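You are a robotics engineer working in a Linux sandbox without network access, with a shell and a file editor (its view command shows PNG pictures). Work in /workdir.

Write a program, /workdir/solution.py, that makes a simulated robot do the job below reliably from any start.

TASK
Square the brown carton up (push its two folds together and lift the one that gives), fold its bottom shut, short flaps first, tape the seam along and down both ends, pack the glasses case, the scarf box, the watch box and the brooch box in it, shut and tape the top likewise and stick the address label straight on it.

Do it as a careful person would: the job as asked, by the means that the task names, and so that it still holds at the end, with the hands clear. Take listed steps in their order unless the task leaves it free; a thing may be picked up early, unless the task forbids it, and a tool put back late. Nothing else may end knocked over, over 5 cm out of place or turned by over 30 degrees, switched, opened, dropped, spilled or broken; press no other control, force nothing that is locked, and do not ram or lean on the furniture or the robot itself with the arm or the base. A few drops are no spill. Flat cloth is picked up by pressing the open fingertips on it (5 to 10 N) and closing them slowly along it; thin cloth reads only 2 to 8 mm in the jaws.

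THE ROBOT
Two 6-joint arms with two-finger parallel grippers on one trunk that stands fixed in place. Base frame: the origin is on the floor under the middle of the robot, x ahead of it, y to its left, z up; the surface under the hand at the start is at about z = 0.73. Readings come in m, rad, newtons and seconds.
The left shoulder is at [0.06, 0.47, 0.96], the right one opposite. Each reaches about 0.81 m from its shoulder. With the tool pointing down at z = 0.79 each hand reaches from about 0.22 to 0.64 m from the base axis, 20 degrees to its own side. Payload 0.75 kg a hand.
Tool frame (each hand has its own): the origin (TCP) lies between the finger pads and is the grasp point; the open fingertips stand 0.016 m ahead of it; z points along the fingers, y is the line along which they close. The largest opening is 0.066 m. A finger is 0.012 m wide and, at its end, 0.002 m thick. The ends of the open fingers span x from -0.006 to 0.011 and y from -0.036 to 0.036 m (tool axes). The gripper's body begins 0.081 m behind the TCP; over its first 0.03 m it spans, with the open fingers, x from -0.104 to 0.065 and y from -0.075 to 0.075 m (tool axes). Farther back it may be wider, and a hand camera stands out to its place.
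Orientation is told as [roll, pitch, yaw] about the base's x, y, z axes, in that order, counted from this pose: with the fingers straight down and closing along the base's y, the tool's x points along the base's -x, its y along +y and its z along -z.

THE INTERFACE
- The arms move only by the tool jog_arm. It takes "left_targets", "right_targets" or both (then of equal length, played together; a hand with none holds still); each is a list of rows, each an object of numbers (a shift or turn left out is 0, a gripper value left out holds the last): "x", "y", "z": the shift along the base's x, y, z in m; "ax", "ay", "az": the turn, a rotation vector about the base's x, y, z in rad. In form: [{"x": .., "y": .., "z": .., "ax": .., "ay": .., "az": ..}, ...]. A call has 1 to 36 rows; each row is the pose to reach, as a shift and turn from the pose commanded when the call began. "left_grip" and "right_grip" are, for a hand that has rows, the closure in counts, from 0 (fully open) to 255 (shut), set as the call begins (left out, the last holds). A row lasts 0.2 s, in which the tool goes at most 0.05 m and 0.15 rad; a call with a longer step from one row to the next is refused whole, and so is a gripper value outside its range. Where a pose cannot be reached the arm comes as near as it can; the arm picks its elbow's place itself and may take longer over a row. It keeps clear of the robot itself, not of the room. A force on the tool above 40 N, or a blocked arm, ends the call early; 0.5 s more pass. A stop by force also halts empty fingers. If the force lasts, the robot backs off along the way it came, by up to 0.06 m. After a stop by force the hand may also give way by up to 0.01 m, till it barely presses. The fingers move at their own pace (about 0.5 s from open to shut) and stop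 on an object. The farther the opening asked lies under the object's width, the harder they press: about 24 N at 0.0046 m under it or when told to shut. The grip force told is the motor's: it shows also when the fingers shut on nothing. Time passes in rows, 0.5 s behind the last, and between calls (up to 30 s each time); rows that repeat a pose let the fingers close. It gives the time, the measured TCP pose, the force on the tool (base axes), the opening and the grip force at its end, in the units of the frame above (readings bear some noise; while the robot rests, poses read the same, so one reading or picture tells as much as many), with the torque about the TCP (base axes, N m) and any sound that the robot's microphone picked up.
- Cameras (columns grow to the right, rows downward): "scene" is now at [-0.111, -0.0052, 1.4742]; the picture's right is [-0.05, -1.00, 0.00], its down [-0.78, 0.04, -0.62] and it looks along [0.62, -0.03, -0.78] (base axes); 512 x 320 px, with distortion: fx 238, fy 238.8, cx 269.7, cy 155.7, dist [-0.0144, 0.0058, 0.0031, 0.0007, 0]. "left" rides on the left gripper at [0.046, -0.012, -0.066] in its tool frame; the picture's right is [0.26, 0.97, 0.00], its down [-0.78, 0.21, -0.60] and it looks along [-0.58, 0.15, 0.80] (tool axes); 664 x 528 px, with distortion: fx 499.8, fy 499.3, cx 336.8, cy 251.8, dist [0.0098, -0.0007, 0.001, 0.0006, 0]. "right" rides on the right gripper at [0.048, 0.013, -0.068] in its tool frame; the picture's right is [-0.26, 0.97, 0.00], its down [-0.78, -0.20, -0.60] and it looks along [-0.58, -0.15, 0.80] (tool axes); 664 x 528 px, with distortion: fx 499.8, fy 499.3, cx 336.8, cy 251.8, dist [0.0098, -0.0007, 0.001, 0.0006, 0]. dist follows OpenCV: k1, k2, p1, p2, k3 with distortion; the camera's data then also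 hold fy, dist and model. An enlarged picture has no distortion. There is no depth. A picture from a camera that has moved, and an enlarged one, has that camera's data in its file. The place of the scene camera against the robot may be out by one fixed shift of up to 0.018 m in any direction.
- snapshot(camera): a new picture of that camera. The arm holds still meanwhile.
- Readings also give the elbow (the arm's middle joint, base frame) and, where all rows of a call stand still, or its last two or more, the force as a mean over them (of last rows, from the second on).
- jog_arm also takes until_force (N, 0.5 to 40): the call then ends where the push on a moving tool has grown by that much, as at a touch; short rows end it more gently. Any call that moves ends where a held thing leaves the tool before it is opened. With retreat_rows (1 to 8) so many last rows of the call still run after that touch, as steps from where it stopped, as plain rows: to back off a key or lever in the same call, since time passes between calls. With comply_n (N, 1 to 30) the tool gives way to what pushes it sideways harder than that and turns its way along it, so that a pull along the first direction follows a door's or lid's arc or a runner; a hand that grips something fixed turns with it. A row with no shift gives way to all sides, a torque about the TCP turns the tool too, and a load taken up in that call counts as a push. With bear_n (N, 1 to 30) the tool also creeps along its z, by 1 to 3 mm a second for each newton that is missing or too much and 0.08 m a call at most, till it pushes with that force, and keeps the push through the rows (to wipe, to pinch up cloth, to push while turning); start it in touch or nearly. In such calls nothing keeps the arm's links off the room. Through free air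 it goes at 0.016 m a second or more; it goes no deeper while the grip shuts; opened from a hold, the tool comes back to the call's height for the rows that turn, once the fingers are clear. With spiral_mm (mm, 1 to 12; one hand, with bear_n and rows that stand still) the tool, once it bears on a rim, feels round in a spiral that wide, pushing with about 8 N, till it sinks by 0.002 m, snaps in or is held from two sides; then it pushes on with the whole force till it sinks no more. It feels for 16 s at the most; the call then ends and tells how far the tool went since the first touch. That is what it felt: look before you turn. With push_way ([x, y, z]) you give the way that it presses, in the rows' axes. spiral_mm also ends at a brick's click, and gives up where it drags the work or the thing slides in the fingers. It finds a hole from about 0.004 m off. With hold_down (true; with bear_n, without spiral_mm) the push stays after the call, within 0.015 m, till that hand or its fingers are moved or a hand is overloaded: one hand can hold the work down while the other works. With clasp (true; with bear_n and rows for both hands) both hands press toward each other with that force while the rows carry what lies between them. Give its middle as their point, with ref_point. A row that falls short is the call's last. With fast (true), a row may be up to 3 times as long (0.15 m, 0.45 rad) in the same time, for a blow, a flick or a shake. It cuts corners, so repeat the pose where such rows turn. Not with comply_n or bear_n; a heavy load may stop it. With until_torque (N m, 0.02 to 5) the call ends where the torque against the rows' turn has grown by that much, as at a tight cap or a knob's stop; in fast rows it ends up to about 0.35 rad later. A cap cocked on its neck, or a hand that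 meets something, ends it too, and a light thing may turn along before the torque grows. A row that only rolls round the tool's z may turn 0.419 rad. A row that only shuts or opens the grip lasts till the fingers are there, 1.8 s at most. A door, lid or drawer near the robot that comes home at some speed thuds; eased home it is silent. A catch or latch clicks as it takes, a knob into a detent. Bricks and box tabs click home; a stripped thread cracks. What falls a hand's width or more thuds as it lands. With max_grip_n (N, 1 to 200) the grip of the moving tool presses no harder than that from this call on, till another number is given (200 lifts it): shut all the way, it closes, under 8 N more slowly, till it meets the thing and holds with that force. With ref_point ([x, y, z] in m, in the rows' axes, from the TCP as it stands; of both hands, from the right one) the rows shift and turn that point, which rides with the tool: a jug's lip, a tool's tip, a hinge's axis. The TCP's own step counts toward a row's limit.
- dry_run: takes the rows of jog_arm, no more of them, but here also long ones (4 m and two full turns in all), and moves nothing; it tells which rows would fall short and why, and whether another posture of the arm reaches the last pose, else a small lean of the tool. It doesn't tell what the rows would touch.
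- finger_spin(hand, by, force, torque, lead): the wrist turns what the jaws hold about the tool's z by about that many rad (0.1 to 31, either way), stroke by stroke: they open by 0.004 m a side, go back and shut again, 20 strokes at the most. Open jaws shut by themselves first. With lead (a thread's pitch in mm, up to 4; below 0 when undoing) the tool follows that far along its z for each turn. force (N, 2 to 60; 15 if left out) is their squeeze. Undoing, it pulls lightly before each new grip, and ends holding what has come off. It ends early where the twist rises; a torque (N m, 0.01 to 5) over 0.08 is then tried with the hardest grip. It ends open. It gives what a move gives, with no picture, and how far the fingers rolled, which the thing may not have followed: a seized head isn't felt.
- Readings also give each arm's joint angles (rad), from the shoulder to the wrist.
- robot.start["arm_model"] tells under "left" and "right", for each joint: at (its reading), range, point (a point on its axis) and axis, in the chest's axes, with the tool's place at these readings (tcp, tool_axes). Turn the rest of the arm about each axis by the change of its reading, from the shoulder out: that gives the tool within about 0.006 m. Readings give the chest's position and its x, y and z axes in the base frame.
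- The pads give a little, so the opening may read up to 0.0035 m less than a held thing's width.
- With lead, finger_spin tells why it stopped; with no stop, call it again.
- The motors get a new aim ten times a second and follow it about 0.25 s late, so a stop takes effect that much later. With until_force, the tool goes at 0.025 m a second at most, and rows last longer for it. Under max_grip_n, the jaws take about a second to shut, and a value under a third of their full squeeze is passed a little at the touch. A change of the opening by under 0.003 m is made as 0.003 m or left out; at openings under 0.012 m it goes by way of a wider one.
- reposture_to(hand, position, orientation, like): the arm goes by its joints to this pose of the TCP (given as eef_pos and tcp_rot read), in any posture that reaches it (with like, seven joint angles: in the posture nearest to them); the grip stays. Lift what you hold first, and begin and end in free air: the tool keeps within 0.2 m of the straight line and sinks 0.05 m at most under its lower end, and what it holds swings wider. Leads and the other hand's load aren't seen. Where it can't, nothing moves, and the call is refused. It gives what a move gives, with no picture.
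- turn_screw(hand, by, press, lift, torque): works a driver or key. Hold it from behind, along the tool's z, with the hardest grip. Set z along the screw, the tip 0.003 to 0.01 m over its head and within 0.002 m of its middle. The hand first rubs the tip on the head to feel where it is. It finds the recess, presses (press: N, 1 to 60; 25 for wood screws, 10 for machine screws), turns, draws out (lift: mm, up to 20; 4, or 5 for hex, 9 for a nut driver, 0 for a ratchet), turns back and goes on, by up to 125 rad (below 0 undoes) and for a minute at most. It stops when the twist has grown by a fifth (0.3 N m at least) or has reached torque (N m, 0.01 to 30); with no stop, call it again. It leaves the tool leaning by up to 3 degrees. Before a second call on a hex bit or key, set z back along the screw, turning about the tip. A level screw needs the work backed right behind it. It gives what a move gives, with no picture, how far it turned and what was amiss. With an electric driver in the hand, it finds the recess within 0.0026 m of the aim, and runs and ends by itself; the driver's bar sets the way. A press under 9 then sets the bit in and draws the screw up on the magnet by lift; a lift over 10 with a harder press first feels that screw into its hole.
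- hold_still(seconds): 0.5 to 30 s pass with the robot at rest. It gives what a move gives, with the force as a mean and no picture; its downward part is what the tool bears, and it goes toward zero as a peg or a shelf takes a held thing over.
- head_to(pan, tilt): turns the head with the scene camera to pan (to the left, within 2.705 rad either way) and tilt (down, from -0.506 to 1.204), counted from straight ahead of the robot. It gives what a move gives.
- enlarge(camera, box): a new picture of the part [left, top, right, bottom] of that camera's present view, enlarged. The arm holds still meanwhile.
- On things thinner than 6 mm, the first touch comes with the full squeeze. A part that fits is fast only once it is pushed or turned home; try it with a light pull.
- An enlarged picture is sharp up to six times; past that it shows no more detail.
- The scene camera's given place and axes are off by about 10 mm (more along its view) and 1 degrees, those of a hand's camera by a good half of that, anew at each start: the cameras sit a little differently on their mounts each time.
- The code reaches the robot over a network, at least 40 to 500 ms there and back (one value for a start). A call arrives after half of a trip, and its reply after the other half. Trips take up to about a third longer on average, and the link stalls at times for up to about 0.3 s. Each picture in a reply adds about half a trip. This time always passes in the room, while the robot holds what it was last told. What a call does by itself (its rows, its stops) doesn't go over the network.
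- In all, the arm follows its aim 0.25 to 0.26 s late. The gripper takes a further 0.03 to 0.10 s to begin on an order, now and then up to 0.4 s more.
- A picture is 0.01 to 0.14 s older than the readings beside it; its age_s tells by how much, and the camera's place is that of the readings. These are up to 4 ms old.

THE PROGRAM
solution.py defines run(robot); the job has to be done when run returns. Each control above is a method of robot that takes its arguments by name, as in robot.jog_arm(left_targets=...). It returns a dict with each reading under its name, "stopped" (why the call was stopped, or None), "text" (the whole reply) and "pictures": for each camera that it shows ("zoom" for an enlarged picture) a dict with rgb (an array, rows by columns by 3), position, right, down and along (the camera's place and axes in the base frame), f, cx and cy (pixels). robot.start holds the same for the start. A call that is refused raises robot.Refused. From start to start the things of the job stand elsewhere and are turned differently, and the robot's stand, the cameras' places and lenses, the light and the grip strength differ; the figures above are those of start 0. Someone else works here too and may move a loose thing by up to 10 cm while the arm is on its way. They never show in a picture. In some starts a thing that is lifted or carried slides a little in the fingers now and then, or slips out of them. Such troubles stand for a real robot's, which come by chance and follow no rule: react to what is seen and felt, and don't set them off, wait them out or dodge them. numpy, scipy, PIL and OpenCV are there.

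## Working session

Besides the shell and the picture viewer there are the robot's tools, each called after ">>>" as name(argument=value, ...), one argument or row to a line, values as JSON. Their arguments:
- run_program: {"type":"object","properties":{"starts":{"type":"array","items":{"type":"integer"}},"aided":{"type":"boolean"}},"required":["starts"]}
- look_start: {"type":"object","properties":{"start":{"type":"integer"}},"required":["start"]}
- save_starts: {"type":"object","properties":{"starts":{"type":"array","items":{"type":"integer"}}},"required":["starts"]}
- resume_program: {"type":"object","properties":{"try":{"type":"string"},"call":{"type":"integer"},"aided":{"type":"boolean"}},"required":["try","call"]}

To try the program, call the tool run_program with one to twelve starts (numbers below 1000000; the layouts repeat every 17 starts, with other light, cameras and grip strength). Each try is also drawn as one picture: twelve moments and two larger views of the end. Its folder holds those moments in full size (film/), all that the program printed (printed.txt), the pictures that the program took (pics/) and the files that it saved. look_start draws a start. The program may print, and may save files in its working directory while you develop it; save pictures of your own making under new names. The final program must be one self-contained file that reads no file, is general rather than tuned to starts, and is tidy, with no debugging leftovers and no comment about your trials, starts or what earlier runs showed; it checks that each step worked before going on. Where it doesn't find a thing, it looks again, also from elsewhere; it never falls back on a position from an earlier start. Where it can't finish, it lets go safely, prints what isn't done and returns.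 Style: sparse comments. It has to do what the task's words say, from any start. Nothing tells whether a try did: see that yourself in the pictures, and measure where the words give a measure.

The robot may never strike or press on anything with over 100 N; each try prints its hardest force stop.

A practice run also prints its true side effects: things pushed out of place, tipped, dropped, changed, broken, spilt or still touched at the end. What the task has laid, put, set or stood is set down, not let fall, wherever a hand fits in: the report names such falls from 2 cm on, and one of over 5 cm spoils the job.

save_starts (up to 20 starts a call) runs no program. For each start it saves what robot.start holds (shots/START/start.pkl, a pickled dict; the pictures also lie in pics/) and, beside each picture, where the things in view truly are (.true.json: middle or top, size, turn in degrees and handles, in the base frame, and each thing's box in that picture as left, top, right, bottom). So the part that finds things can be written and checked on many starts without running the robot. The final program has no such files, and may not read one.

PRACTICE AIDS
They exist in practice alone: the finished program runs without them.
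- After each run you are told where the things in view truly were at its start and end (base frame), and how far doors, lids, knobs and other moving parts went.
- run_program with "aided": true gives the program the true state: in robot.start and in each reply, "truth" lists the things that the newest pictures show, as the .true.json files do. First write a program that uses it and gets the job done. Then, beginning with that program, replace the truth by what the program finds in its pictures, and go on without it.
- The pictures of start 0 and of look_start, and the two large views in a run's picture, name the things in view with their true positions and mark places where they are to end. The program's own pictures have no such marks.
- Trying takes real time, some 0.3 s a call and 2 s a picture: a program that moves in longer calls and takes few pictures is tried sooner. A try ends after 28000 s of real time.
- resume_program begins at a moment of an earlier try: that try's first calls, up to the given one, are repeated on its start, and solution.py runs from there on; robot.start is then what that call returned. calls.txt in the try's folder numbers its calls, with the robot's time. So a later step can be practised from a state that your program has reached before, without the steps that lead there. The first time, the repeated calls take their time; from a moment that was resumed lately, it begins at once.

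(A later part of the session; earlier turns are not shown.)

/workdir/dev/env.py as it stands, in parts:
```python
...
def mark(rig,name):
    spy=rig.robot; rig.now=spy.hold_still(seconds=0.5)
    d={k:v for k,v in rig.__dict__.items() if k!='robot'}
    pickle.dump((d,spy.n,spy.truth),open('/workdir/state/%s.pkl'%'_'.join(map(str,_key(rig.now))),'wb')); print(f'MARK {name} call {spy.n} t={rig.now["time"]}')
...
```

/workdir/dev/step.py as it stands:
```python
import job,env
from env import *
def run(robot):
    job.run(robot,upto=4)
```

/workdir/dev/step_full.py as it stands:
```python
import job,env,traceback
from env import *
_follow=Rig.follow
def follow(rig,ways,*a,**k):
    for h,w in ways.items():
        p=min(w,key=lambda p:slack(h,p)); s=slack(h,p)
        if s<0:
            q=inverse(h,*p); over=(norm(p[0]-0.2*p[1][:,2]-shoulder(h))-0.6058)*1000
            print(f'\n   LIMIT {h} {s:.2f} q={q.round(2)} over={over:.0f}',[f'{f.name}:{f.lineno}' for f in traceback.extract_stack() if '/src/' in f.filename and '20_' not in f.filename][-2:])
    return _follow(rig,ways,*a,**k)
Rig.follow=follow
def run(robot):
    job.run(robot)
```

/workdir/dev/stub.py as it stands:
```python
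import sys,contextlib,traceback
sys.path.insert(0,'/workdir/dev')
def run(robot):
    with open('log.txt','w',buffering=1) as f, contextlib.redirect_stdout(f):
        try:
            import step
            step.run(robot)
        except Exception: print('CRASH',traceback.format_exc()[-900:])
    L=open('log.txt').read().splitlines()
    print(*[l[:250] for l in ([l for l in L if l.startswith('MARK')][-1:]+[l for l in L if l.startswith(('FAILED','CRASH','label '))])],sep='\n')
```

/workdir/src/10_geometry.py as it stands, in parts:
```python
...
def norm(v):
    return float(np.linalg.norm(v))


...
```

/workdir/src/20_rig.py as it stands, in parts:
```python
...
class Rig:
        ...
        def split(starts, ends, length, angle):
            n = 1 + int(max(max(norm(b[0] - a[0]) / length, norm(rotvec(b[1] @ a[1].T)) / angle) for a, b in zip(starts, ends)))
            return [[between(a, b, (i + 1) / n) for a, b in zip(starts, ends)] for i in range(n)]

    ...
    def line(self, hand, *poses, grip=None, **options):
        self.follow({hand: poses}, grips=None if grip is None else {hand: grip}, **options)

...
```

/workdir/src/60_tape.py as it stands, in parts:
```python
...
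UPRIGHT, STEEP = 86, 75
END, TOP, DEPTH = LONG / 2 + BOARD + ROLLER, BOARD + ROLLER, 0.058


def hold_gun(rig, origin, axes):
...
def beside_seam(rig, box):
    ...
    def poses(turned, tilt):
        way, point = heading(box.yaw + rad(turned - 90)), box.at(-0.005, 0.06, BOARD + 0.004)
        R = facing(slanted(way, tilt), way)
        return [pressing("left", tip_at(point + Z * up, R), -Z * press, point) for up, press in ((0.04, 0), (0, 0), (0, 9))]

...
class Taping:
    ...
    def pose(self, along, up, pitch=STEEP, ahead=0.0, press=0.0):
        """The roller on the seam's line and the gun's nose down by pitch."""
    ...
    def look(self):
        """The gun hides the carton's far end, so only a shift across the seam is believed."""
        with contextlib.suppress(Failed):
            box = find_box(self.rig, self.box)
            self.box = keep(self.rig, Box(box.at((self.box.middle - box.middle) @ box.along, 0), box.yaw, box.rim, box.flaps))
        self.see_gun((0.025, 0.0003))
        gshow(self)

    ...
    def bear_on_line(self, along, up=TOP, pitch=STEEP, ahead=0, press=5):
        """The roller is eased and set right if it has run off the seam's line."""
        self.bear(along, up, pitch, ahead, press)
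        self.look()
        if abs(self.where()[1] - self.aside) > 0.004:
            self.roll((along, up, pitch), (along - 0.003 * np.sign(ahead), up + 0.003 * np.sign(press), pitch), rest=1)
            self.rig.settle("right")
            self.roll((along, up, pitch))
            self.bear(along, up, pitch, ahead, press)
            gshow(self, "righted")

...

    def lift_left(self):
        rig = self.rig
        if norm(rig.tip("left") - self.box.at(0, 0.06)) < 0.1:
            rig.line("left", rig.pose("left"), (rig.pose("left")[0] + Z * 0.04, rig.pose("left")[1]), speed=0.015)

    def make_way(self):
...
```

```bash
cd /workdir && python - <<'E'
import re,glob
for f in sorted(glob.glob('runs/13[0-8]_*/log.txt')+glob.glob('runs/127_*/log.txt')):
    t=open(f).read()
    for k,b in enumerate(t.split('MARK off')[1:]):
        b=b.split('MARK')[0]
        P=[list(map(float,m.split())) for m in re.findall(r'box \[(.*?)\]',b)]
        if len(P)>1: print(f[5:-8],k,[(round(p[0]-P[0][0]),round(p[1]-P[0][1])) for p in P[1:]],re.findall(r'give (\S+)',b))
E
grep -n "" runs/142_start126/printed.txt | head; sed -n 575,600p runs/142_start126/calls.txt | tr '\n' ';'
```

```text
127_start75 0 [(0, 0), (0, 0), (0, 0)] ['0.1', '0.1', '-0.5', '-0.1']
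127_start75 1 [(0, 0), (0, 0), (0, 0)] ['-0.8', '0.2', '0.2', '-0.3']
127_start75 2 [(0, 0), (0, 0), (0, 0)] ['0.4', '-0.3', '0.3', '-0.2']
127_start77 0 [(0, 0), (0, 0), (0, 0)] ['-2.6', '-0.5', '-0.3', '0.0']
134_start100 0 [(0, 0), (0, 0), (0, 0)] ['0.8', '-0.4', '0.1']
134_start100 1 [(0, 0), (0, 0), (0, 0)] ['-2.9', '-1.2', '-3.5', '-2.4', '0.1', '-0.1']
134_start100 2 [(0, 0), (0, 0), (0, 0)] ['-2.3', '-1.0', '0.1', '0.2']
134_start101 0 [(0, 0), (0, 0), (0, 0)] ['-4.6', '-0.7', '0.6', '0.3']
134_start101 1 [(0, 0), (0, 0), (0, 0), (0, 0), (0, 0)] ['-5.0', '-1.2', '-1.4', '-0.3', '0.2', '0.5']
134_start101 2 [(0, 0), (0, 0), (0, 0), (0, 0), (0, 0), (0, 0), (0, 0)] ['-4.6', '-0.2', '-5.0', '-5.0', '-4.2', '0.2', '-0.9', '0.9', '-1.0', '0.2', '0.2']
134_start101 3 [(0, 0), (0, 0), (0, 0), (0, 0), (0, 0)] ['-5.0', '-3.0', '-0.5', '0.1', '-5.0', '-5.0', '-4.4', '0.2', '-0.5', '1.1']
134_start102 0 [(0, 0), (0, 0), (0, 0)] ['3.8', '0.3', '-0.6', '-0.3']
134_start102 1 [(0, 0), (0, 0), (0, 0), (0, 0), (0, 0)] ['-2.3', '0.5', '-0.8', '-1.4', '-5.0', '-3.3', '-0.0', '-0.0']
134_start102 2 [(0, 0), (0, 0), (0, 0)] ['-5.0', '-3.0', '-0.6', '-0.5', '-0.4']
134_start103 0 [(0, 0), (0, 0), (0, 0)] ['-1.1', '-0.9', '0.4', '0.2']
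134_start104 0 [(0, 0), (0, 0), (0, 0)] ['3.2', '-0.0', '-0.1', '-0.4']
134_start104 1 [(0, 0), (0, 0), (0, 0)] ['-0.8', '-0.3', '-0.6', '-0.2']
134_start104 2 [(0, 0), (0, 0), (0, 0)] ['-0.9', '0.4', '-1.1', '0.4']
134_start105 0 [(1, 0), (1, 0), (1, 0)] ['-0.1', '-0.0', '0.5']
134_start105 1 [(0, 0), (0, 0), (0, 0)] ['1.4', '0.5', '0.3']
134_start105 2 [(0, 0), (0, 0), (0, 0)] ['-2.5', '-0.2', '-0.7', '1.1']
134_start106 0 [(0, 0), (0, 0), (0, 0)] ['-0.2', '-0.2', '-0.2', '-0.4']
134_start106 1 [(0, 0), (0, 0), (0, 0)] ['-4.3', '-0.5', '0.1', '-0.1']
134_start107 0 [(0, 0), (1, 0), (1, 0)] ['3.1', '0.3', '0.2', '-0.7']
134_start107 1 [(0, 0), (0, 0), (0, 0)] ['0.2', '-0.5', '0.3', '-0.0']
134_start107 2 [(0, 0), (0, 0), (0, 0)] ['-0.2', '-0.4', '-0.1']
134_start107 3 [(0, 0), (0, 0), (0, 0), (0, 0), (0, 0), (0, 0), (0, -1)] ['-0.6', '-5.0', '-5.0', '-3.1', '-0.6', '-1.2', '0.9', '-0.4', '0.0', '-0.7', '0.2']
134_start107 4 [(0, -1), (0, -1), (0, -1), (0, -1), (0, -1)] ['-5.0', '-2.8', '-0.4', '-0.2', '-5.0', '-5.0', '-4.5', '0.2', '-0.1', '-0.0']
134_start96 0 [(0, 0), (1, 0), (1, 0)] ['-1.9', '-0.3', '-0.2', '0.1']
134_start96 1 [(0, 0), (0, 0), (0, 0)] ['-3.5', '-1.2', '-0.8', '-0.4', '0.7']
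134_start97 0 [(0, 0), (0, 0), (0, 0)] ['3.9', '-0.3', '0.1', '-0.2']
134_start97 1 [(0, 0), (0, 0), (0, 0)] ['-0.9', '-3.4', '-1.4', '-5.0', '-5.0', '-0.8']
134_start98 0 [(0, 0), (0, 0), (0, 0)] ['-2.2', '0.3', '-0.6', '-0.1']
134_start98 1 [(0, 0), (0, 0), (0, 0)] ['-0.7', '0.1', '-0.7', '0.1']
134_start99 0 [(0, 1), (0, 1), (0, 1), (0, 1), (0, 1)] ['1.4', '0.1', '0.1', '0.2', '-0.6']
134_start99 1 [(0, 0), (0, 0), (-1, 0), (-1, 0), (-1, 0)] ['-0.4', '-0.4', '0.2', '0.2', '-0.5']
134_start99 2 [(0, 0), (0, 0), (0, 0), (0, 0), (0, 0), (0, 0), (0, 0)] ['-2.5', '-0.6', '-3.4', '-5.0', '-2.2', '-0.5', '-0.7', '-0.0', '-0.3', '-0.8', '0.1']
134_start99 3 [(0, 0), (0, 0), (0, 0), (0, 0), (0, 0), (0, 0), (0, 0)] ['-5.0', '-4.5', '-0.9', '-5.0', '-5.0', '-2.4', '0.5', '-0.1', '-1.9', '-0.1', '-0.6', '-1.3']
134_start99 4 [(0, 0), (0, 0), (0, 0), (0, 0), (0, 0), (0, 0), (0, 0)] ['-5.0', '-5.0', '-1.5', '-5.0', '-3.0', '-0.1', '-0.5', '0.4', '-0.4', '-1.0', '0.3']
134_start99 6 [(0, 0), (0, 0), (0, 0), (0, 0), (0, 0), (0, 0), (0, 0)] ['-4.2', '-0.9', '-5.0', '-5.0', '0.1', '-0.5', '-0.4', '-0.8', '-0.1', '-0.2']
134_start99 7 [(0, 0), (0, 0), (0, 0)] ['-5.0', '-4.3', '-0.7', '-5.0', '-5.0', '-2.8', '0.3', '0.2']
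134_start99 8 [(0, 0), (1, 0), (1, 0), (1, 0), (1, 0), (1, 0), (1, 0)] ['-5.0', '-5.0', '-1.6', '-5.0', '-5.0', '-2.0', '0.3', '-0.9', '-1.0', '-0.9', '0.7', '-2.0']
134_start99 9 [(0, 0), (0, 0), (0, 0)] ['-5.0', '-5.0', '-4.1', '-0.2', '-1.0', '-0.2']
135_start99 0 [(0, 0), (0, 0), (0, 0), (0, 0), (0, 0), (0, 0)] ['-2.9', '0.1', '-1.4', '-0.7', '-5.0', '-0.7', '-0.3', '0.8']
136_start107 0 [(0, 0), (0, 0), (0, 0), (0, -1), (0, -1), (0, -1)] ['-1.4', '-4.5', '0.4', '-1.5', '-0.1', '-5.0', '-4.6', '3.2', '0.9', '-0.8', '-4.4', '4.1', '0.5']
137_start107 0 [(1, 0), (1, 0), (1, 0), (1, 0), (1, 0), (1, 0)] ['4.9', '-0.2', '-0.0', '-0.1', '-3.0', '0.3', '-0.8', '-0.2']
138_start97 0 [(0, 0), (0, 0), (0, 0), (0, 0), (0, 0), (0, 0)] ['-0.8', '-2.5', '-0.1', '-0.8', '-0.5', '-1.2', '-5.0', '-2.7', '-0.2']
1:Trouble: the roller does not come to bear on the carton
2:Trouble: the left hand cannot reach [ 0.48 -0.1   0.85]
3:Trouble: the left hand cannot reach [ 0.48 -0.1   0.85]
4:Not done: shut and tape the top; stick the label on
575 1122.7 s enlarge;576 1127.1 s jog_arm;577 1127.3 s snapshot;578 1128.4 s jog_arm;579 1129.6 s jog_arm;580 1131.7 s jog_arm;581 1131.9 s snapshot;582 1134.0 s jog_arm;583 1135.6 s jog_arm;584 1135.8 s snapshot;585 1137.3 s jog_arm;586 1137.5 s snapshot;587 1138.9 s jog_arm;588 1139.1 s snapshot;589 1140.5 s jog_arm;590 1140.7 s snapshot;591 1142.0 s jog_arm;592 1142.2 s snapshot;593 1143.4 s reposture_to;594 1145.0 s jog_arm;595 1153.2 s jog_arm;596 1158.3 s jog_arm;597 1160.0 s jog_arm;598 1164.7 s jog_arm;599 1166.4 s jog_arm;600 1167.9 s jog_arm;
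```

```bash
cd /workdir && python - <<'E'
p='src/60_tape.py'; s=open(p).read()
s=s.replace('''        self.look()
        mark(self.rig, "off")
''','''        self.look()
        print("   left at", (self.left_off() * 1000).round())  #dev
        if abs(self.left_off()[1:]).max() > 0.014:
            self.make_way()
        mark(self.rig, "off")
''')
s=s.replace('''    def lift_left(self):
        rig = self.rig
        if norm(rig.tip("left") - self.box.at(0, 0.06)) < 0.1:
            rig.line("left", rig.pose("left"), (rig.pose("left")[0] + Z * 0.04, rig.pose("left")[1]), speed=0.015)
''','''    def left_off(self):
        """How far the left fingertips are from their place beside the seam, in the carton's axes."""
        return (self.rig.tip("left") - self.box.at(*BESIDE)) @ rz(self.box.yaw)

    def lift_left(self):
        p, R = self.rig.pose("left")
        if norm(self.left_off()) < 0.1:
            self.rig.line("left", (p, R), (p + Z * 0.04 + self.box.across * 0.015, R), speed=0.015)
''')
s=s.replace("box.at(-0.005, 0.06, BOARD + 0.004)","box.at(*BESIDE)")
s=s.replace('''END, TOP, DEPTH = LONG / 2 + BOARD + ROLLER, BOARD + ROLLER, 0.058
''','''END, TOP, DEPTH = LONG / 2 + BOARD + ROLLER, BOARD + ROLLER, 0.058
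BESIDE = -0.005, 0.06, BOARD + 0.004
''')
open(p,'w').write(s)
E
diff src_142/60_tape.py src/60_tape.py | head -120; cp dev/step_full.py dev/step.py; cp dev/stub.py solution.py
```

```text
10a11
> BESIDE = -0.005, 0.06, BOARD + 0.004
138,142c139,155
< def beside_seam(box, up=0.0, press=0.0):
<     """The open left hand with both fingertips on the left flap, out of the gun's way."""
<     way = unit(box.along * 0.3 - box.across)
<     point = box.at(-0.005, 0.062, BOARD + 0.004 + up)
<     return pressing("left", tip_at(point, facing(slanted(way, 50), way)), -Z * press, point)
---
> def beside_seam(rig, box):
>     """The left hand over, on and pressing on the left flap, out of the gun's way, and the opening that keeps both tips on it.
> 
>     It turns toward the robot and stands steeper as far as its reach and the things beside the carton ask."""
>     def poses(turned, tilt):
>         way, point = heading(box.yaw + rad(turned - 90)), box.at(*BESIDE)
>         R = facing(slanted(way, tilt), way)
>         return [pressing("left", tip_at(point + Z * up, R), -Z * press, point) for up, press in ((0.04, 0), (0, 0), (0, 9))]
> 
>     def worth(option):
>         way = poses(*option)
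>         return (min(0.18, *[slack("left", pose) for pose in way]) + 10 * min(0.02, clearance("left", way[1], rig.others(*CARTON)))
>                 - 0.001 * (option[0] - option[1]))
> 
>     turned, tilt = max(itertools.product((17, 24, 31, 38, 45), (50, 46)), key=worth)
>     print("   beside", turned, tilt, round(worth((17, 50)), 2), round(worth((turned, tilt)), 2), box.middle)  #dev
>     return poses(turned, tilt), min(FULL, 0.022 / np.sin(rad(turned)))
263a277,285
>     def left_off(self):
>         """How far the left fingertips are from their place beside the seam, in the carton's axes."""
>         return (self.rig.tip("left") - self.box.at(*BESIDE)) @ rz(self.box.yaw)
> 
>     def lift_left(self):
>         p, R = self.rig.pose("left")
>         if norm(self.left_off()) < 0.1:
>             self.rig.line("left", (p, R), (p + Z * 0.04 + self.box.across * 0.015, R), speed=0.015)
> 
268,269c290,291
<         elif norm(rig.aim["left"][0] - beside_seam(box)[0]) < 0.1:
<             rig.line("left", (rig.pose("left")[0] + Z * 0.03, rig.pose("left")[1]), speed=0.015)
---
>         else:
>             self.lift_left()
271c293,294
<         rig.go("left", beside_seam(box, 0.04), grip=FULL)
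---
>         way, opening = beside_seam(rig, box)
>         rig.go("left", way[0], grip=opening)
273c296
<         rig.line("left", beside_seam(box), beside_seam(box, 0, 9), speed=0.01)
---
>         rig.line("left", *way[1:], speed=0.01)
298a322,324
>         print("   left at", (self.left_off() * 1000).round())  #dev
>         if abs(self.left_off()[1:]).max() > 0.014:
>             self.make_way()
385c411
<     rig.line("left", beside_seam(box), beside_seam(box, 0.05))
---
>     taping.lift_left()
```

>>> run_program(
  starts=[126,130,131,132,133,134,135,136,137,138,139,143],
  aided=true,
)

```text
start 126: the program ran to its end; ended at 1391 s after 798 calls; force stops 0; side effects: none; picture: runs/148_start126/film.png
truly, at the start (base frame, m): glasses case middle [0.357, 0.093, 0.748], turned -89.0 degrees; brown carton inside top [0.258, -0.192, 0.818], turned -76.0 degrees; scarf box middle [0.433, 0.112, 0.745], turned -85.0 degrees; watch box middle [0.274, 0.158, 0.75], turned 4.0 degrees; brooch box middle [0.34, 0.301, 0.744], turned -82.0 degrees; address label middle [0.531, 0.078, 0.805], turned -76.0 degrees; label feeder middle [0.556, 0.084, 0.767], turned -76.0 degrees; brown carton left wall middle [0.293, -0.147, 0.739], turned to 2.0 degrees (shut 90.0, open 0.0); brown carton left top flap middle [0.38, -0.126, 0.739], turned to 0.0 degrees (shut 90.0, open 0.0); brown carton front top flap middle [0.392, -0.159, 0.732], turned to 0.0 degrees (shut 90.0, open 0.0); brown carton left bottom flap middle [0.205, -0.169, 0.739], turned to 0.0 degrees (shut 90.0, open 0.0); phone bridge middle [0.467, 0.295, 0.747], turned -90.0 degrees; brown carton back wall middle [0.342, -0.347, 0.742], turned to 178.0 degrees (shut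 90.0, open 0.0); brown carton back top flap middle [0.433, -0.324, 0.742], turned to 0.0 degrees (shut 90.0, open 0.0); light bar middle [0.467, 0.359, 0.752], turned 0.0 degrees; brown carton back bottom flap middle [0.251, -0.369, 0.742], turned to 0.0 degrees (shut 90.0, open 0.0)
truly, at the end (base frame, m): brown carton middle [0.387, -0.231, 0.782], turned 150.0 degrees; brown carton inside top [0.43, -0.155, 0.738], turned 150.0 degrees; scarf box middle [0.373, -0.167, 0.752], turned -29.0 degrees; address label middle [0.448, -0.122, 0.835], turned -120.0 degrees; battery pack middle [0.292, 0.49, 0.753], turned -86.0 degrees; side rail middle [0.467, 0.512, 0.747], turned -90.0 degrees; side rail middle [0.467, 0.462, 0.747], turned -90.0 degrees; light bar middle [0.467, 0.411, 0.752], turned 0.0 degrees; purple turntable middle [0.282, 0.655, 0.739], turned -90.0 degrees; red tape gun middle [0.433, -0.52, 0.759], turned 17.0 degrees; bar rest middle [0.467, 0.4, 0.736], turned -90.0 degrees; light bar middle [0.467, 0.359, 0.752], turned 0.0 degrees; orange t-shirt middle [0.49, -0.809, 0.76], its own corners (two of the hem, then the upper outer ends) [[0.504, -0.843, 0.737], [0.507, -0.816, 0.731], [0.575, -0.751, 0.731], [0.389, -0.837, 0.731]], the middle of its top edge [0.472, -0.765, 0.732], 21% lying open; phone bridge middle [0.467, 0.295, 0.747], turned -90.0 degrees; slotted post middle [0.367, 0.89, 0.817], turned -90.0 degrees
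truly, parts that move: brown carton left wall turns from 90 (shut) to 0 (open) degrees: 2 at the start, 2 to 135 on the way, 88.3 at the end; brown carton left top flap turns from 90 (shut) to 0 (open) degrees: 0 at the start, 0 to 125.9 on the way, 90 at the end; brown carton front top flap turns from 90 (shut) to 0 (open) degrees: 0 at the start, -82.5 to 90.3 on the way, 90 at the end; brown carton left bottom flap turns from 90 (shut) to 0 (open) degrees: 0 at the start, 0 to 143.3 on the way, 89.7 at the end; brown carton back wall turns from 90 (shut) to 0 (open) degrees: 178 at the start, 45 to 178 on the way, 91.7 at the end; brown carton back top flap turns from 90 (shut) to 0 (open) degrees: 0 at the start, -84.4 to 90.3 on the way, 90.2 at the end; brown carton back bottom flap turns from 90 (shut) to 0 (open) degrees: 0 at the start, 0 to 90.3 on the way, 90 at the end; brown carton front bottom flap turns from 90 (shut) to 0 (open) degrees: 0 at the start, -1.1 to 90.3 on the way, 90 at the end
MARK 12:stick_the_label_on cpu 4 call 798 t=1390.9
label 0.98433554 [-2.282 -1.709  0.   ] -0.03932744140173783

start 130: the program ran to its end; ended at 1326 s after 758 calls; force stops 0; side effects: none; picture: runs/148_start130/film.png
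truly, at the start (base frame, m): brown carton middle [0.487, -0.145, 0.732], turned -90.0 degrees; glasses case middle [0.448, 0.16, 0.748], turned 99.0 degrees; brown carton inside top [0.442, -0.145, 0.818], turned -90.0 degrees; scarf box middle [0.549, 0.12, 0.745], turned -71.0 degrees; watch box middle [0.34, 0.099, 0.75], turned -162.0 degrees; brooch box middle [0.35, 0.181, 0.744], turned 118.0 degrees; address label middle [0.65, 0.115, 0.805], turned -90.0 degrees; purple turntable middle [0.382, 0.655, 0.739], turned -90.0 degrees; brown carton left bottom flap middle [0.397, -0.11, 0.739], turned to 0.0 degrees (shut 90.0, open 0.0); brown carton front bottom flap middle [0.393, -0.145, 0.732], turned to 0.0 degrees (shut 90.0, open 0.0); slotted post middle [0.527, 0.89, 0.817], turned -90.0 degrees; battery pack middle [0.392, 0.49, 0.753], turned -86.0 degrees; brown carton left wall middle [0.487, -0.11, 0.739], turned to 2.0 degrees (shut 90.0, open 0.0); brown carton back bottom flap middle [0.393, -0.315, 0.742], turned to 0.0 degrees (shut 90.0, open 0.0); slotted post middle [0.587, 0.89, 0.817], turned -90.0 degrees; brown carton back wall middle [0.487, -0.315, 0.742], turned to 178.0 degrees (shut 90.0, open 0.0)
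truly, at the end (base frame, m): brown carton middle [0.405, -0.229, 0.782], turned 160.0 degrees; scarf box middle [0.38, -0.169, 0.752], turned 160.0 degrees; address label middle [0.446, -0.105, 0.835], turned -111.0 degrees; battery pack middle [0.392, 0.49, 0.753], turned -86.0 degrees; purple turntable middle [0.382, 0.655, 0.739], turned -90.0 degrees; red tape gun middle [0.513, -0.562, 0.759], turned 10.0 degrees; side rail middle [0.567, 0.512, 0.747], turned -90.0 degrees; side rail middle [0.567, 0.462, 0.747], turned -90.0 degrees; light bar middle [0.567, 0.411, 0.752], turned 0.0 degrees; bar rest middle [0.567, 0.4, 0.736], turned -90.0 degrees; light bar middle [0.567, 0.359, 0.752], turned 0.0 degrees; orange t-shirt middle [0.59, -0.809, 0.76], its own corners (two of the hem, then the upper outer ends) [[0.604, -0.843, 0.737], [0.607, -0.816, 0.731], [0.675, -0.751, 0.731], [0.489, -0.837, 0.731]], the middle of its top edge [0.572, -0.765, 0.732], 21% lying open; phone bridge middle [0.567, 0.295, 0.747], turned -90.0 degrees
truly, parts that move: brown carton left bottom flap turns from 90 (shut) to 0 (open) degrees: 0 at the start, 0 to 147.8 on the way, 89.7 at the end; brown carton front bottom flap turns from 90 (shut) to 0 (open) degrees: 0 at the start, -1.5 to 90.3 on the way, 90 at the end; brown carton left wall turns from 90 (shut) to 0 (open) degrees: 2 at the start, 2 to 135 on the way, 87.9 at the end; brown carton back bottom flap turns from 90 (shut) to 0 (open) degrees: 0 at the start, -1.5 to 90.3 on the way, 90 at the end; brown carton back wall turns from 90 (shut) to 0 (open) degrees: 178 at the start, 45 to 178 on the way, 92.1 at the end; brown carton right bottom flap turns from 90 (shut) to 0 (open) degrees: -0 at the start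, -0 to 148.1 on the way, 89.8 at the end; brown carton left top flap turns from 90 (shut) to 0 (open) degrees: 0 at the start, -1.2 to 126.2 on the way, 90 at the end; brown carton front top flap turns from 90 (shut) to 0 (open) degrees: 0 at the start, -83.8 to 90.3 on the way, 90 at the end
MARK 12:stick_the_label_on cpu 4 call 758 t=1326.2
label 0.9802383 [-2.037  3.572  0.   ] -0.3238766129072133

start 131: the program ran to its end; ended at 1368 s after 771 calls; force stops 0; side effects: none; picture: runs/148_start131/film.png
truly, at the start (base frame, m): brown carton middle [0.526, -0.181, 0.732], turned -92.0 degrees; glasses case middle [0.4, 0.048, 0.748], turned -96.0 degrees; brown carton inside top [0.481, -0.18, 0.818], turned -92.0 degrees; scarf box middle [0.484, 0.027, 0.745], turned -84.0 degrees; watch box middle [0.38, 0.186, 0.75], turned -165.0 degrees; brooch box middle [0.299, 0.089, 0.744], turned -105.0 degrees; address label middle [0.593, 0.072, 0.805], turned -73.0 degrees; brown carton left bottom flap middle [0.437, -0.143, 0.739], turned to 0.0 degrees (shut 90.0, open 0.0); brown carton front bottom flap middle [0.432, -0.178, 0.732], turned to 0.0 degrees (shut 90.0, open 0.0); phone bridge middle [0.517, 0.245, 0.747], turned -90.0 degrees; label feeder middle [0.618, 0.08, 0.767], turned -73.0 degrees; light bar middle [0.517, 0.309, 0.752], turned 0.0 degrees; brown carton left wall middle [0.527, -0.146, 0.739], turned to 2.0 degrees (shut 90.0, open 0.0); brown carton back bottom flap middle [0.426, -0.348, 0.742], turned to 0.0 degrees (shut 90.0, open 0.0); light bar middle [0.517, 0.361, 0.752], turned 0.0 degrees; bar rest middle [0.517, 0.35, 0.736], turned -90.0 degrees
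truly, at the end (base frame, m): brown carton middle [0.384, -0.235, 0.782], turned 150.0 degrees; scarf box middle [0.369, -0.17, 0.752], turned 151.0 degrees; address label middle [0.448, -0.122, 0.835], turned -118.0 degrees; battery pack middle [0.342, 0.44, 0.753], turned -86.0 degrees; purple turntable middle [0.332, 0.605, 0.739], turned -90.0 degrees; red tape gun middle [0.479, -0.601, 0.759], turned 5.0 degrees; side rail middle [0.517, 0.462, 0.747], turned -90.0 degrees; side rail middle [0.517, 0.412, 0.747], turned -90.0 degrees; light bar middle [0.517, 0.361, 0.752], turned 0.0 degrees; bar rest middle [0.517, 0.35, 0.736], turned -90.0 degrees; light bar middle [0.517, 0.309, 0.752], turned 0.0 degrees; orange t-shirt middle [0.54, -0.859, 0.76], its own corners (two of the hem, then the upper outer ends) [[0.553, -0.893, 0.737], [0.557, -0.866, 0.731], [0.625, -0.801, 0.731], [0.439, -0.887, 0.731]], the middle of its top edge [0.522, -0.815, 0.732], 21% lying open; phone bridge middle [0.517, 0.245, 0.747], turned -90.0 degrees
truly, parts that move: brown carton left bottom flap turns from 90 (shut) to 0 (open) degrees: 0 at the start, 0 to 147.6 on the way, 89.7 at the end; brown carton front bottom flap turns from 90 (shut) to 0 (open) degrees: 0 at the start, -0.4 to 90.3 on the way, 90 at the end; brown carton left wall turns from 90 (shut) to 0 (open) degrees: 2 at the start, 2 to 135 on the way, 88 at the end; brown carton back bottom flap turns from 90 (shut) to 0 (open) degrees: 0 at the start, -0.1 to 90.3 on the way, 90 at the end; brown carton right bottom flap turns from 90 (shut) to 0 (open) degrees: -0 at the start, -0 to 148.3 on the way, 89.7 at the end; brown carton left top flap turns from 90 (shut) to 0 (open) degrees: 0 at the start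, -0.1 to 126.2 on the way, 90 at the end; brown carton front top flap turns from 90 (shut) to 0 (open) degrees: 0 at the start, -83 to 90.3 on the way, 90 at the end; brown carton back wall turns from 90 (shut) to 0 (open) degrees: 178 at the start, 45 to 178 on the way, 92 at the end
MARK 12:stick_the_label_on cpu 5 call 771 t=1367.8
label 0.98994726 [2.914 0.62  0.   ] 2.2728987318960354

start 132: the program ran to its end; ended at 2188 s after 1405 calls; force stops 0; side effects: none; picture: runs/148_start132/film.png
truly, at the start (base frame, m): brown carton middle [0.479, -0.192, 0.732], turned -76.0 degrees; glasses case middle [0.482, 0.044, 0.748], turned -85.0 degrees; brown carton inside top [0.436, -0.203, 0.818], turned -76.0 degrees; scarf box middle [0.558, 0.075, 0.745], turned -90.0 degrees; watch box middle [0.37, 0.037, 0.75], turned 113.0 degrees; brooch box middle [0.414, 0.269, 0.744], turned 5.0 degrees; address label middle [0.659, 0.137, 0.805], turned -87.0 degrees; brown carton front bottom flap middle [0.388, -0.215, 0.732], turned to 0.0 degrees (shut 90.0, open 0.0); brown carton left bottom flap middle [0.383, -0.18, 0.739], turned to 0.0 degrees (shut 90.0, open 0.0); brown carton back bottom flap middle [0.43, -0.379, 0.742], turned to 0.0 degrees (shut 90.0, open 0.0); brown carton left wall middle [0.47, -0.158, 0.739], turned to 2.0 degrees (shut 90.0, open 0.0); brown carton back wall middle [0.521, -0.356, 0.742], turned to 178.0 degrees (shut 90.0, open 0.0); brown carton left top flap middle [0.557, -0.135, 0.739], turned to 0.0 degrees (shut 90.0, open 0.0); brown carton front top flap middle [0.57, -0.169, 0.732], turned to 0.0 degrees (shut 90.0, open 0.0); brown carton back top flap middle [0.612, -0.333, 0.742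], turned to 0.0 degrees (shut 90.0, open 0.0); phone bridge middle [0.567, 0.295, 0.747], turned -90.0 degrees
truly, at the end (base frame, m): brown carton middle [0.387, -0.237, 0.782], turned 155.0 degrees; brown carton inside top [0.423, -0.158, 0.738], turned 155.0 degrees; scarf box middle [0.374, -0.181, 0.752], turned 157.0 degrees; address label middle [0.438, -0.12, 0.835], turned -114.0 degrees; battery pack middle [0.392, 0.49, 0.753], turned -86.0 degrees; purple turntable middle [0.382, 0.655, 0.739], turned -90.0 degrees; red tape gun middle [0.508, -0.568, 0.759], turned 8.0 degrees; side rail middle [0.567, 0.512, 0.747], turned -90.0 degrees; side rail middle [0.567, 0.462, 0.747], turned -90.0 degrees; light bar middle [0.567, 0.411, 0.752], turned 0.0 degrees; bar rest middle [0.567, 0.4, 0.736], turned -90.0 degrees; light bar middle [0.567, 0.359, 0.752], turned 0.0 degrees; phone bridge middle [0.567, 0.295, 0.747], turned -90.0 degrees; orange t-shirt middle [0.59, -0.809, 0.76], its own corners (two of the hem, then the upper outer ends) [[0.604, -0.843, 0.737], [0.607, -0.816, 0.731], [0.675, -0.751, 0.731], [0.489, -0.837, 0.731]], the middle of its top edge [0.572, -0.765, 0.732], 21% lying open
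truly, parts that move: brown carton front bottom flap turns from 90 (shut) to 0 (open) degrees: 0 at the start, -0.9 to 90.3 on the way, 90 at the end; brown carton left bottom flap turns from 90 (shut) to 0 (open) degrees: 0 at the start, 0 to 147.7 on the way, 89.7 at the end; brown carton back bottom flap turns from 90 (shut) to 0 (open) degrees: 0 at the start, 0 to 90.3 on the way, 90 at the end; brown carton left wall turns from 90 (shut) to 0 (open) degrees: 2 at the start, 2 to 135 on the way, 87.9 at the end; brown carton back wall turns from 90 (shut) to 0 (open) degrees: 178 at the start, 45 to 178 on the way, 92.1 at the end; brown carton left top flap turns from 90 (shut) to 0 (open) degrees: 0 at the start, -1.4 to 126.2 on the way, 90 at the end; brown carton front top flap turns from 90 (shut) to 0 (open) degrees: 0 at the start, -84.2 to 90.3 on the way, 89.8 at the end; brown carton back top flap turns from 90 (shut) to 0 (open) degrees: 0 at the start, -85.3 to 90.3 on the way, 90.3 at the end
MARK 12:stick_the_label_on cpu 4 call 1405 t=2187.5
label 0.9900429 [-1.391  1.571  0.   ] 0.390765584921971

start 133: the program ran to its end; ended at 1342 s after 764 calls; force stops 0; side effects: none; picture: runs/148_start133/film.png
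truly, at the start (base frame, m): brown carton middle [0.446, -0.089, 0.732], turned -91.0 degrees; glasses case middle [0.403, 0.155, 0.748], turned -89.0 degrees; brown carton inside top [0.402, -0.088, 0.818], turned -91.0 degrees; scarf box middle [0.5, 0.124, 0.745], turned -100.0 degrees; watch box middle [0.316, 0.108, 0.75], turned 19.0 degrees; brooch box middle [0.373, 0.298, 0.744], turned 133.0 degrees; address label middle [0.637, 0.143, 0.805], turned -112.0 degrees; phone bridge middle [0.517, 0.345, 0.747], turned -90.0 degrees; brown carton front bottom flap middle [0.352, -0.087, 0.732], turned to 0.0 degrees (shut 90.0, open 0.0); brown carton left bottom flap middle [0.357, -0.052, 0.739], turned to 0.0 degrees (shut 90.0, open 0.0); brown carton back bottom flap middle [0.349, -0.257, 0.742], turned to 0.0 degrees (shut 90.0, open 0.0); brown carton left wall middle [0.447, -0.054, 0.739], turned to 2.0 degrees (shut 90.0, open 0.0); light bar middle [0.517, 0.409, 0.752], turned 0.0 degrees; brown carton back wall middle [0.443, -0.259, 0.742], turned to 178.0 degrees (shut 90.0, open 0.0); light bar middle [0.517, 0.461, 0.752], turned 0.0 degrees; bar rest middle [0.517, 0.45, 0.736], turned -90.0 degrees
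truly, at the end (base frame, m): brown carton middle [0.394, -0.23, 0.782], turned 155.0 degrees; brooch box middle [0.517, -0.147, 0.751], turned -26.0 degrees; address label middle [0.446, -0.111, 0.835], turned -114.0 degrees; battery pack middle [0.342, 0.54, 0.753], turned -86.0 degrees; side rail middle [0.517, 0.512, 0.747], turned -90.0 degrees; light bar middle [0.517, 0.461, 0.752], turned 0.0 degrees; side rail middle [0.517, 0.562, 0.747], turned -90.0 degrees; purple turntable middle [0.332, 0.705, 0.739], turned -90.0 degrees; light bar middle [0.517, 0.409, 0.752], turned 0.0 degrees; bar rest middle [0.517, 0.45, 0.736], turned -90.0 degrees; orange t-shirt middle [0.54, -0.759, 0.76], its own corners (two of the hem, then the upper outer ends) [[0.553, -0.793, 0.737], [0.557, -0.766, 0.731], [0.625, -0.701, 0.731], [0.439, -0.787, 0.731]], the middle of its top edge [0.522, -0.715, 0.732], 21% lying open; phone bridge middle [0.517, 0.345, 0.747], turned -90.0 degrees; red tape gun middle [0.543, -0.453, 0.759], turned 21.0 degrees
truly, parts that move: brown carton front bottom flap turns from 90 (shut) to 0 (open) degrees: 0 at the start, -1.9 to 90.3 on the way, 90 at the end; brown carton left bottom flap turns from 90 (shut) to 0 (open) degrees: 0 at the start, 0 to 147.5 on the way, 89.7 at the end; brown carton back bottom flap turns from 90 (shut) to 0 (open) degrees: 0 at the start, 0 to 90.3 on the way, 90 at the end; brown carton left wall turns from 90 (shut) to 0 (open) degrees: 2 at the start, 2 to 135 on the way, 88.8 at the end; brown carton back wall turns from 90 (shut) to 0 (open) degrees: 178 at the start, 45 to 178 on the way, 91.2 at the end; brown carton left top flap turns from 90 (shut) to 0 (open) degrees: 0 at the start, 0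 to 126.2 on the way, 90 at the end; brown carton front top flap turns from 90 (shut) to 0 (open) degrees: 0 at the start, -81.5 to 90.3 on the way, 90 at the end; brown carton right bottom flap turns from 90 (shut) to 0 (open) degrees: -0 at the start, -0 to 146.7 on the way, 89.7 at the end
MARK 12:stick_the_label_on cpu 4 call 764 t=1342.1
label 0.98182005 [1.277 2.698 0.   ] 0.917116222427975

start 134: the program ran to its end; ended at 1500 s after 756 calls; force stops 0; side effects: none; picture: runs/148_start134/film.png
truly, at the start (base frame, m): brown carton middle [0.487, -0.145, 0.732], turned -90.0 degrees; glasses case middle [0.453, 0.105, 0.748], turned -89.0 degrees; brown carton inside top [0.442, -0.145, 0.818], turned -90.0 degrees; scarf box middle [0.55, 0.125, 0.745], turned 77.0 degrees; watch box middle [0.379, 0.24, 0.75], turned 13.0 degrees; brooch box middle [0.364, 0.044, 0.744], turned -54.0 degrees; address label middle [0.65, 0.115, 0.805], turned -90.0 degrees; brown carton left bottom flap middle [0.397, -0.11, 0.739], turned to 0.0 degrees (shut 90.0, open 0.0); brown carton front bottom flap middle [0.393, -0.145, 0.732], turned to 0.0 degrees (shut 90.0, open 0.0); brown carton left wall middle [0.487, -0.11, 0.739], turned to 2.0 degrees (shut 90.0, open 0.0); brown carton back bottom flap middle [0.393, -0.315, 0.742], turned to 0.0 degrees (shut 90.0, open 0.0); brown carton back wall middle [0.487, -0.315, 0.742], turned to 178.0 degrees (shut 90.0, open 0.0); brown carton left top flap middle [0.577, -0.11, 0.739], turned to 0.0 degrees (shut 90.0, open 0.0); brown carton front top flap middle [0.581, -0.145, 0.732], turned to 0.0 degrees (shut 90.0, open 0.0); brown carton back top flap middle [0.581, -0.315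, 0.742], turned to 0.0 degrees (shut 90.0, open 0.0); phone bridge middle [0.567, 0.295, 0.747], turned -90.0 degrees
truly, at the end (base frame, m): brown carton middle [0.396, -0.232, 0.782], turned 155.0 degrees; brown carton inside top [0.433, -0.153, 0.738], turned 155.0 degrees; scarf box middle [0.382, -0.172, 0.752], turned 156.0 degrees; address label middle [0.45, -0.116, 0.835], turned -114.0 degrees; battery pack middle [0.392, 0.49, 0.753], turned -86.0 degrees; purple turntable middle [0.382, 0.655, 0.739], turned -90.0 degrees; red tape gun middle [0.511, -0.567, 0.759], turned 11.0 degrees; side rail middle [0.567, 0.512, 0.747], turned -90.0 degrees; side rail middle [0.567, 0.462, 0.747], turned -90.0 degrees; light bar middle [0.567, 0.411, 0.752], turned 0.0 degrees; bar rest middle [0.567, 0.4, 0.736], turned -90.0 degrees; light bar middle [0.567, 0.359, 0.752], turned 0.0 degrees; orange t-shirt middle [0.59, -0.809, 0.76], its own corners (two of the hem, then the upper outer ends) [[0.603, -0.843, 0.737], [0.607, -0.816, 0.731], [0.675, -0.751, 0.731], [0.489, -0.837, 0.731]], the middle of its top edge [0.572, -0.765, 0.732], 21% lying open; phone bridge middle [0.567, 0.295, 0.747], turned -90.0 degrees
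truly, parts that move: brown carton left bottom flap turns from 90 (shut) to 0 (open) degrees: 0 at the start, 0 to 146.8 on the way, 89.7 at the end; brown carton front bottom flap turns from 90 (shut) to 0 (open) degrees: 0 at the start, -1.4 to 90.3 on the way, 90 at the end; brown carton left wall turns from 90 (shut) to 0 (open) degrees: 2 at the start, 2 to 135 on the way, 88 at the end; brown carton back bottom flap turns from 90 (shut) to 0 (open) degrees: 0 at the start, -1.5 to 90.3 on the way, 90 at the end; brown carton back wall turns from 90 (shut) to 0 (open) degrees: 178 at the start, 45 to 178 on the way, 92 at the end; brown carton left top flap turns from 90 (shut) to 0 (open) degrees: 0 at the start, -1.5 to 126.2 on the way, 90 at the end; brown carton front top flap turns from 90 (shut) to 0 (open) degrees: 0 at the start, -83.4 to 90.3 on the way, 90 at the end; brown carton back top flap turns from 90 (shut) to 0 (open) degrees: 0 at the start, -84.8 to 90.3 on the way, 90.2 at the end
MARK 12:stick_the_label_on cpu 5 call 756 t=1500.2
label 0.9858199 [ 2.855 -0.168  0.   ] 1.0407185734710767

start 135: the program ran to its end; ended at 1270 s after 737 calls; force stops 0; side effects: none; picture: runs/148_start135/film.png
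truly, at the start (base frame, m): brown carton middle [0.487, -0.145, 0.732], turned -90.0 degrees; glasses case middle [0.426, 0.251, 0.748], turned -81.0 degrees; brown carton inside top [0.442, -0.145, 0.818], turned -90.0 degrees; scarf box middle [0.557, 0.106, 0.745], turned 91.0 degrees; watch box middle [0.367, 0.055, 0.75], turned -88.0 degrees; brooch box middle [0.339, 0.245, 0.744], turned 41.0 degrees; address label middle [0.65, 0.115, 0.805], turned -90.0 degrees; brown carton left bottom flap middle [0.397, -0.11, 0.739], turned to 0.0 degrees (shut 90.0, open 0.0); brown carton front bottom flap middle [0.393, -0.145, 0.732], turned to 0.0 degrees (shut 90.0, open 0.0); brown carton back bottom flap middle [0.393, -0.315, 0.742], turned to 0.0 degrees (shut 90.0, open 0.0); brown carton left wall middle [0.487, -0.11, 0.739], turned to 2.0 degrees (shut 90.0, open 0.0); brown carton back wall middle [0.487, -0.315, 0.742], turned to 178.0 degrees (shut 90.0, open 0.0); brown carton left top flap middle [0.577, -0.11, 0.739], turned to 0.0 degrees (shut 90.0, open 0.0); brown carton front top flap middle [0.581, -0.145, 0.732], turned to 0.0 degrees (shut 90.0, open 0.0); phone bridge middle [0.567, 0.295, 0.747], turned -90.0 degrees; brown carton back top flap middle [0.581, -0.315, 0.742], turned to 0.0 degrees (shut 90.0, open 0.0)
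truly, at the end (base frame, m): brown carton middle [0.397, -0.23, 0.782], turned 153.0 degrees; scarf box middle [0.38, -0.168, 0.752], turned -25.0 degrees; address label middle [0.46, -0.116, 0.835], turned -115.0 degrees; battery pack middle [0.392, 0.49, 0.753], turned -86.0 degrees; purple turntable middle [0.382, 0.655, 0.739], turned -90.0 degrees; side rail middle [0.567, 0.512, 0.747], turned -90.0 degrees; side rail middle [0.567, 0.462, 0.747], turned -90.0 degrees; light bar middle [0.567, 0.411, 0.752], turned 0.0 degrees; bar rest middle [0.567, 0.4, 0.736], turned -90.0 degrees; light bar middle [0.567, 0.359, 0.752], turned 0.0 degrees; red tape gun middle [0.579, -0.55, 0.759], turned 10.0 degrees; orange t-shirt middle [0.59, -0.809, 0.76], its own corners (two of the hem, then the upper outer ends) [[0.604, -0.843, 0.737], [0.607, -0.816, 0.731], [0.675, -0.751, 0.731], [0.489, -0.837, 0.731]], the middle of its top edge [0.572, -0.765, 0.732], 21% lying open; phone bridge middle [0.567, 0.295, 0.747], turned -90.0 degrees
truly, parts that move: brown carton left bottom flap turns from 90 (shut) to 0 (open) degrees: 0 at the start, 0 to 147.6 on the way, 89.7 at the end; brown carton front bottom flap turns from 90 (shut) to 0 (open) degrees: 0 at the start, -1.2 to 90.3 on the way, 90 at the end; brown carton back bottom flap turns from 90 (shut) to 0 (open) degrees: 0 at the start, 0 to 90.3 on the way, 90 at the end; brown carton left wall turns from 90 (shut) to 0 (open) degrees: 2 at the start, 2 to 135 on the way, 87.9 at the end; brown carton back wall turns from 90 (shut) to 0 (open) degrees: 178 at the start, 45 to 178 on the way, 92.1 at the end; brown carton left top flap turns from 90 (shut) to 0 (open) degrees: 0 at the start, -1.5 to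 126.2 on the way, 90 at the end; brown carton front top flap turns from 90 (shut) to 0 (open) degrees: 0 at the start, -82.2 to 90.3 on the way, 90 at the end; brown carton back top flap turns from 90 (shut) to 0 (open) degrees: 0 at the start, -85.2 to 90.3 on the way, 90.3 at the end
MARK 12:stick_the_label_on cpu 4 call 737 t=1270.1
label 0.98373777 [ 7.833 -0.006  0.   ] 1.7878194227896727

start 136: the program ran to its end; ended at 1458 s after 769 calls; force stops 0; side effects: none; picture: runs/148_start136/film.png
truly, at the start (base frame, m): brown carton middle [0.343, -0.168, 0.732], turned -78.0 degrees; glasses case middle [0.329, 0.08, 0.748], turned -64.0 degrees; brown carton inside top [0.299, -0.177, 0.818], turned -78.0 degrees; scarf box middle [0.525, -0.018, 0.745], turned -105.0 degrees; watch box middle [0.261, 0.271, 0.75], turned 138.0 degrees; brooch box middle [0.442, 0.182, 0.744], turned 65.0 degrees; address label middle [0.556, 0.182, 0.805], turned -104.0 degrees; brown carton left wall middle [0.336, -0.134, 0.739], turned to 2.0 degrees (shut 90.0, open 0.0); brown carton left top flap middle [0.424, -0.115, 0.739], turned to 0.0 degrees (shut 90.0, open 0.0); brown carton front top flap middle [0.435, -0.149, 0.732], turned to 0.0 degrees (shut 90.0, open 0.0); brown carton left bottom flap middle [0.248, -0.152, 0.739], turned to 0.0 degrees (shut 90.0, open 0.0); brown carton back wall middle [0.378, -0.334, 0.742], turned to 178.0 degrees (shut 90.0, open 0.0); brown carton front bottom flap middle [0.251, -0.187, 0.732], turned to 0.0 degrees (shut 90.0, open 0.0); brown carton back top flap middle [0.47, -0.315, 0.742], turned to 0.0 degrees (shut 90.0, open 0.0); phone bridge middle [0.467, 0.295, 0.747], turned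 -90.0 degrees; brown carton back bottom flap middle [0.286, -0.354, 0.742], turned to 0.0 degrees (shut 90.0, open 0.0)
truly, at the end (base frame, m): brown carton middle [0.377, -0.23, 0.782], turned 154.0 degrees; watch box middle [0.469, -0.217, 0.757], turned 157.0 degrees; address label middle [0.439, -0.116, 0.835], turned -115.0 degrees; battery pack middle [0.292, 0.49, 0.753], turned -86.0 degrees; side rail middle [0.467, 0.512, 0.747], turned -90.0 degrees; side rail middle [0.467, 0.462, 0.747], turned -90.0 degrees; purple turntable middle [0.282, 0.655, 0.739], turned -90.0 degrees; light bar middle [0.467, 0.411, 0.752], turned 0.0 degrees; bar rest middle [0.467, 0.4, 0.736], turned -90.0 degrees; light bar middle [0.467, 0.359, 0.752], turned 0.0 degrees; orange t-shirt middle [0.49, -0.809, 0.76], its own corners (two of the hem, then the upper outer ends) [[0.503, -0.843, 0.737], [0.507, -0.816, 0.731], [0.575, -0.751, 0.731], [0.389, -0.837, 0.731]], the middle of its top edge [0.472, -0.765, 0.732], 21% lying open; red tape gun middle [0.502, -0.502, 0.759], turned 16.0 degrees; phone bridge middle [0.467, 0.295, 0.747], turned -90.0 degrees
truly, parts that move: brown carton left wall turns from 90 (shut) to 0 (open) degrees: 2 at the start, 2 to 135 on the way, 89.5 at the end; brown carton left top flap turns from 90 (shut) to 0 (open) degrees: 0 at the start, 0 to 125.4 on the way, 90 at the end; brown carton front top flap turns from 90 (shut) to 0 (open) degrees: 0 at the start, -82.7 to 90.3 on the way, 90 at the end; brown carton left bottom flap turns from 90 (shut) to 0 (open) degrees: 0 at the start, 0 to 147.4 on the way, 89.7 at the end; brown carton back wall turns from 90 (shut) to 0 (open) degrees: 178 at the start, 45 to 178 on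 the way, 90.5 at the end; brown carton front bottom flap turns from 90 (shut) to 0 (open) degrees: 0 at the start, -1.1 to 90.3 on the way, 90 at the end; brown carton back top flap turns from 90 (shut) to 0 (open) degrees: 0 at the start, -84.4 to 90.3 on the way, 90.2 at the end; brown carton back bottom flap turns from 90 (shut) to 0 (open) degrees: 0 at the start, -1.5 to 90.3 on the way, 90 at the end
MARK 12:stick_the_label_on cpu 4 call 769 t=1457.7
label 0.9913405 [-0.82   2.723  0.   ] 0.7650738937797564

start 137: the program ran to its end; ended at 1494 s after 805 calls; force stops 0; side effects: none; picture: runs/148_start137/film.png
truly, at the start (base frame, m): brown carton middle [0.437, -0.145, 0.732], turned -90.0 degrees; glasses case middle [0.403, 0.105, 0.748], turned -89.0 degrees; brown carton inside top [0.392, -0.145, 0.818], turned -90.0 degrees; scarf box middle [0.487, 0.105, 0.745], turned -92.0 degrees; watch box middle [0.303, 0.233, 0.75], turned -132.0 degrees; brooch box middle [0.282, 0.145, 0.744], turned -100.0 degrees; address label middle [0.6, 0.115, 0.805], turned -90.0 degrees; brown carton left bottom flap middle [0.347, -0.11, 0.739], turned to 0.0 degrees (shut 90.0, open 0.0); brown carton front bottom flap middle [0.343, -0.145, 0.732], turned to 0.0 degrees (shut 90.0, open 0.0); phone bridge middle [0.517, 0.295, 0.747], turned -90.0 degrees; brown carton back bottom flap middle [0.343, -0.315, 0.742], turned to 0.0 degrees (shut 90.0, open 0.0); brown carton left wall middle [0.437, -0.11, 0.739], turned to 2.0 degrees (shut 90.0, open 0.0); label feeder middle [0.626, 0.115, 0.767], turned -90.0 degrees; brown carton back wall middle [0.437, -0.315, 0.742], turned to 178.0 degrees (shut 90.0, open 0.0);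 light bar middle [0.517, 0.359, 0.752], turned 0.0 degrees; brown carton left top flap middle [0.527, -0.11, 0.739], turned to 0.0 degrees (shut 90.0, open 0.0)
truly, at the end (base frame, m): brown carton middle [0.391, -0.232, 0.782], turned 154.0 degrees; scarf box middle [0.372, -0.166, 0.752], turned -25.0 degrees; address label middle [0.446, -0.117, 0.835], turned -115.0 degrees; battery pack middle [0.342, 0.49, 0.753], turned -86.0 degrees; purple turntable middle [0.332, 0.655, 0.739], turned -90.0 degrees; red tape gun middle [0.459, -0.561, 0.759], turned 9.0 degrees; side rail middle [0.517, 0.512, 0.747], turned -90.0 degrees; side rail middle [0.517, 0.462, 0.747], turned -90.0 degrees; light bar middle [0.517, 0.411, 0.752], turned 0.0 degrees; bar rest middle [0.517, 0.4, 0.736], turned -90.0 degrees; light bar middle [0.517, 0.359, 0.752], turned 0.0 degrees; orange t-shirt middle [0.54, -0.809, 0.76], its own corners (two of the hem, then the upper outer ends) [[0.553, -0.843, 0.737], [0.557, -0.816, 0.731], [0.625, -0.751, 0.731], [0.439, -0.837, 0.731]], the middle of its top edge [0.522, -0.765, 0.732], 21% lying open; phone bridge middle [0.517, 0.295, 0.747], turned -90.0 degrees
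truly, parts that move: brown carton left bottom flap turns from 90 (shut) to 0 (open) degrees: 0 at the start, 0 to 147.9 on the way, 89.7 at the end; brown carton front bottom flap turns from 90 (shut) to 0 (open) degrees: 0 at the start, -0.4 to 90.3 on the way, 90 at the end; brown carton back bottom flap turns from 90 (shut) to 0 (open) degrees: 0 at the start, 0 to 90.3 on the way, 90 at the end; brown carton left wall turns from 90 (shut) to 0 (open) degrees: 2 at the start, 2 to 135 on the way, 87.9 at the end; brown carton back wall turns from 90 (shut) to 0 (open) degrees: 178 at the start, 45 to 178 on the way, 92.1 at the end; brown carton left top flap turns from 90 (shut) to 0 (open) degrees: 0 at the start, 0 to 126.2 on the way, 90 at the end; brown carton front top flap turns from 90 (shut) to 0 (open) degrees: 0 at the start, -84.2 to 90.3 on the way, 90 at the end; brown carton right bottom flap turns from 90 (shut) to 0 (open) degrees: -0 at the start, -0 to 147.9 on the way, 89.7 at the end
MARK 12:stick_the_label_on cpu 4 call 805 t=1493.6
label 0.98427415 [ 1.282 -1.648  0.   ] 0.5738103017137953

start 138: the program ran to its end; ended at 1364 s after 884 calls; force stops 0; side effects: none; picture: runs/148_start138/film.png
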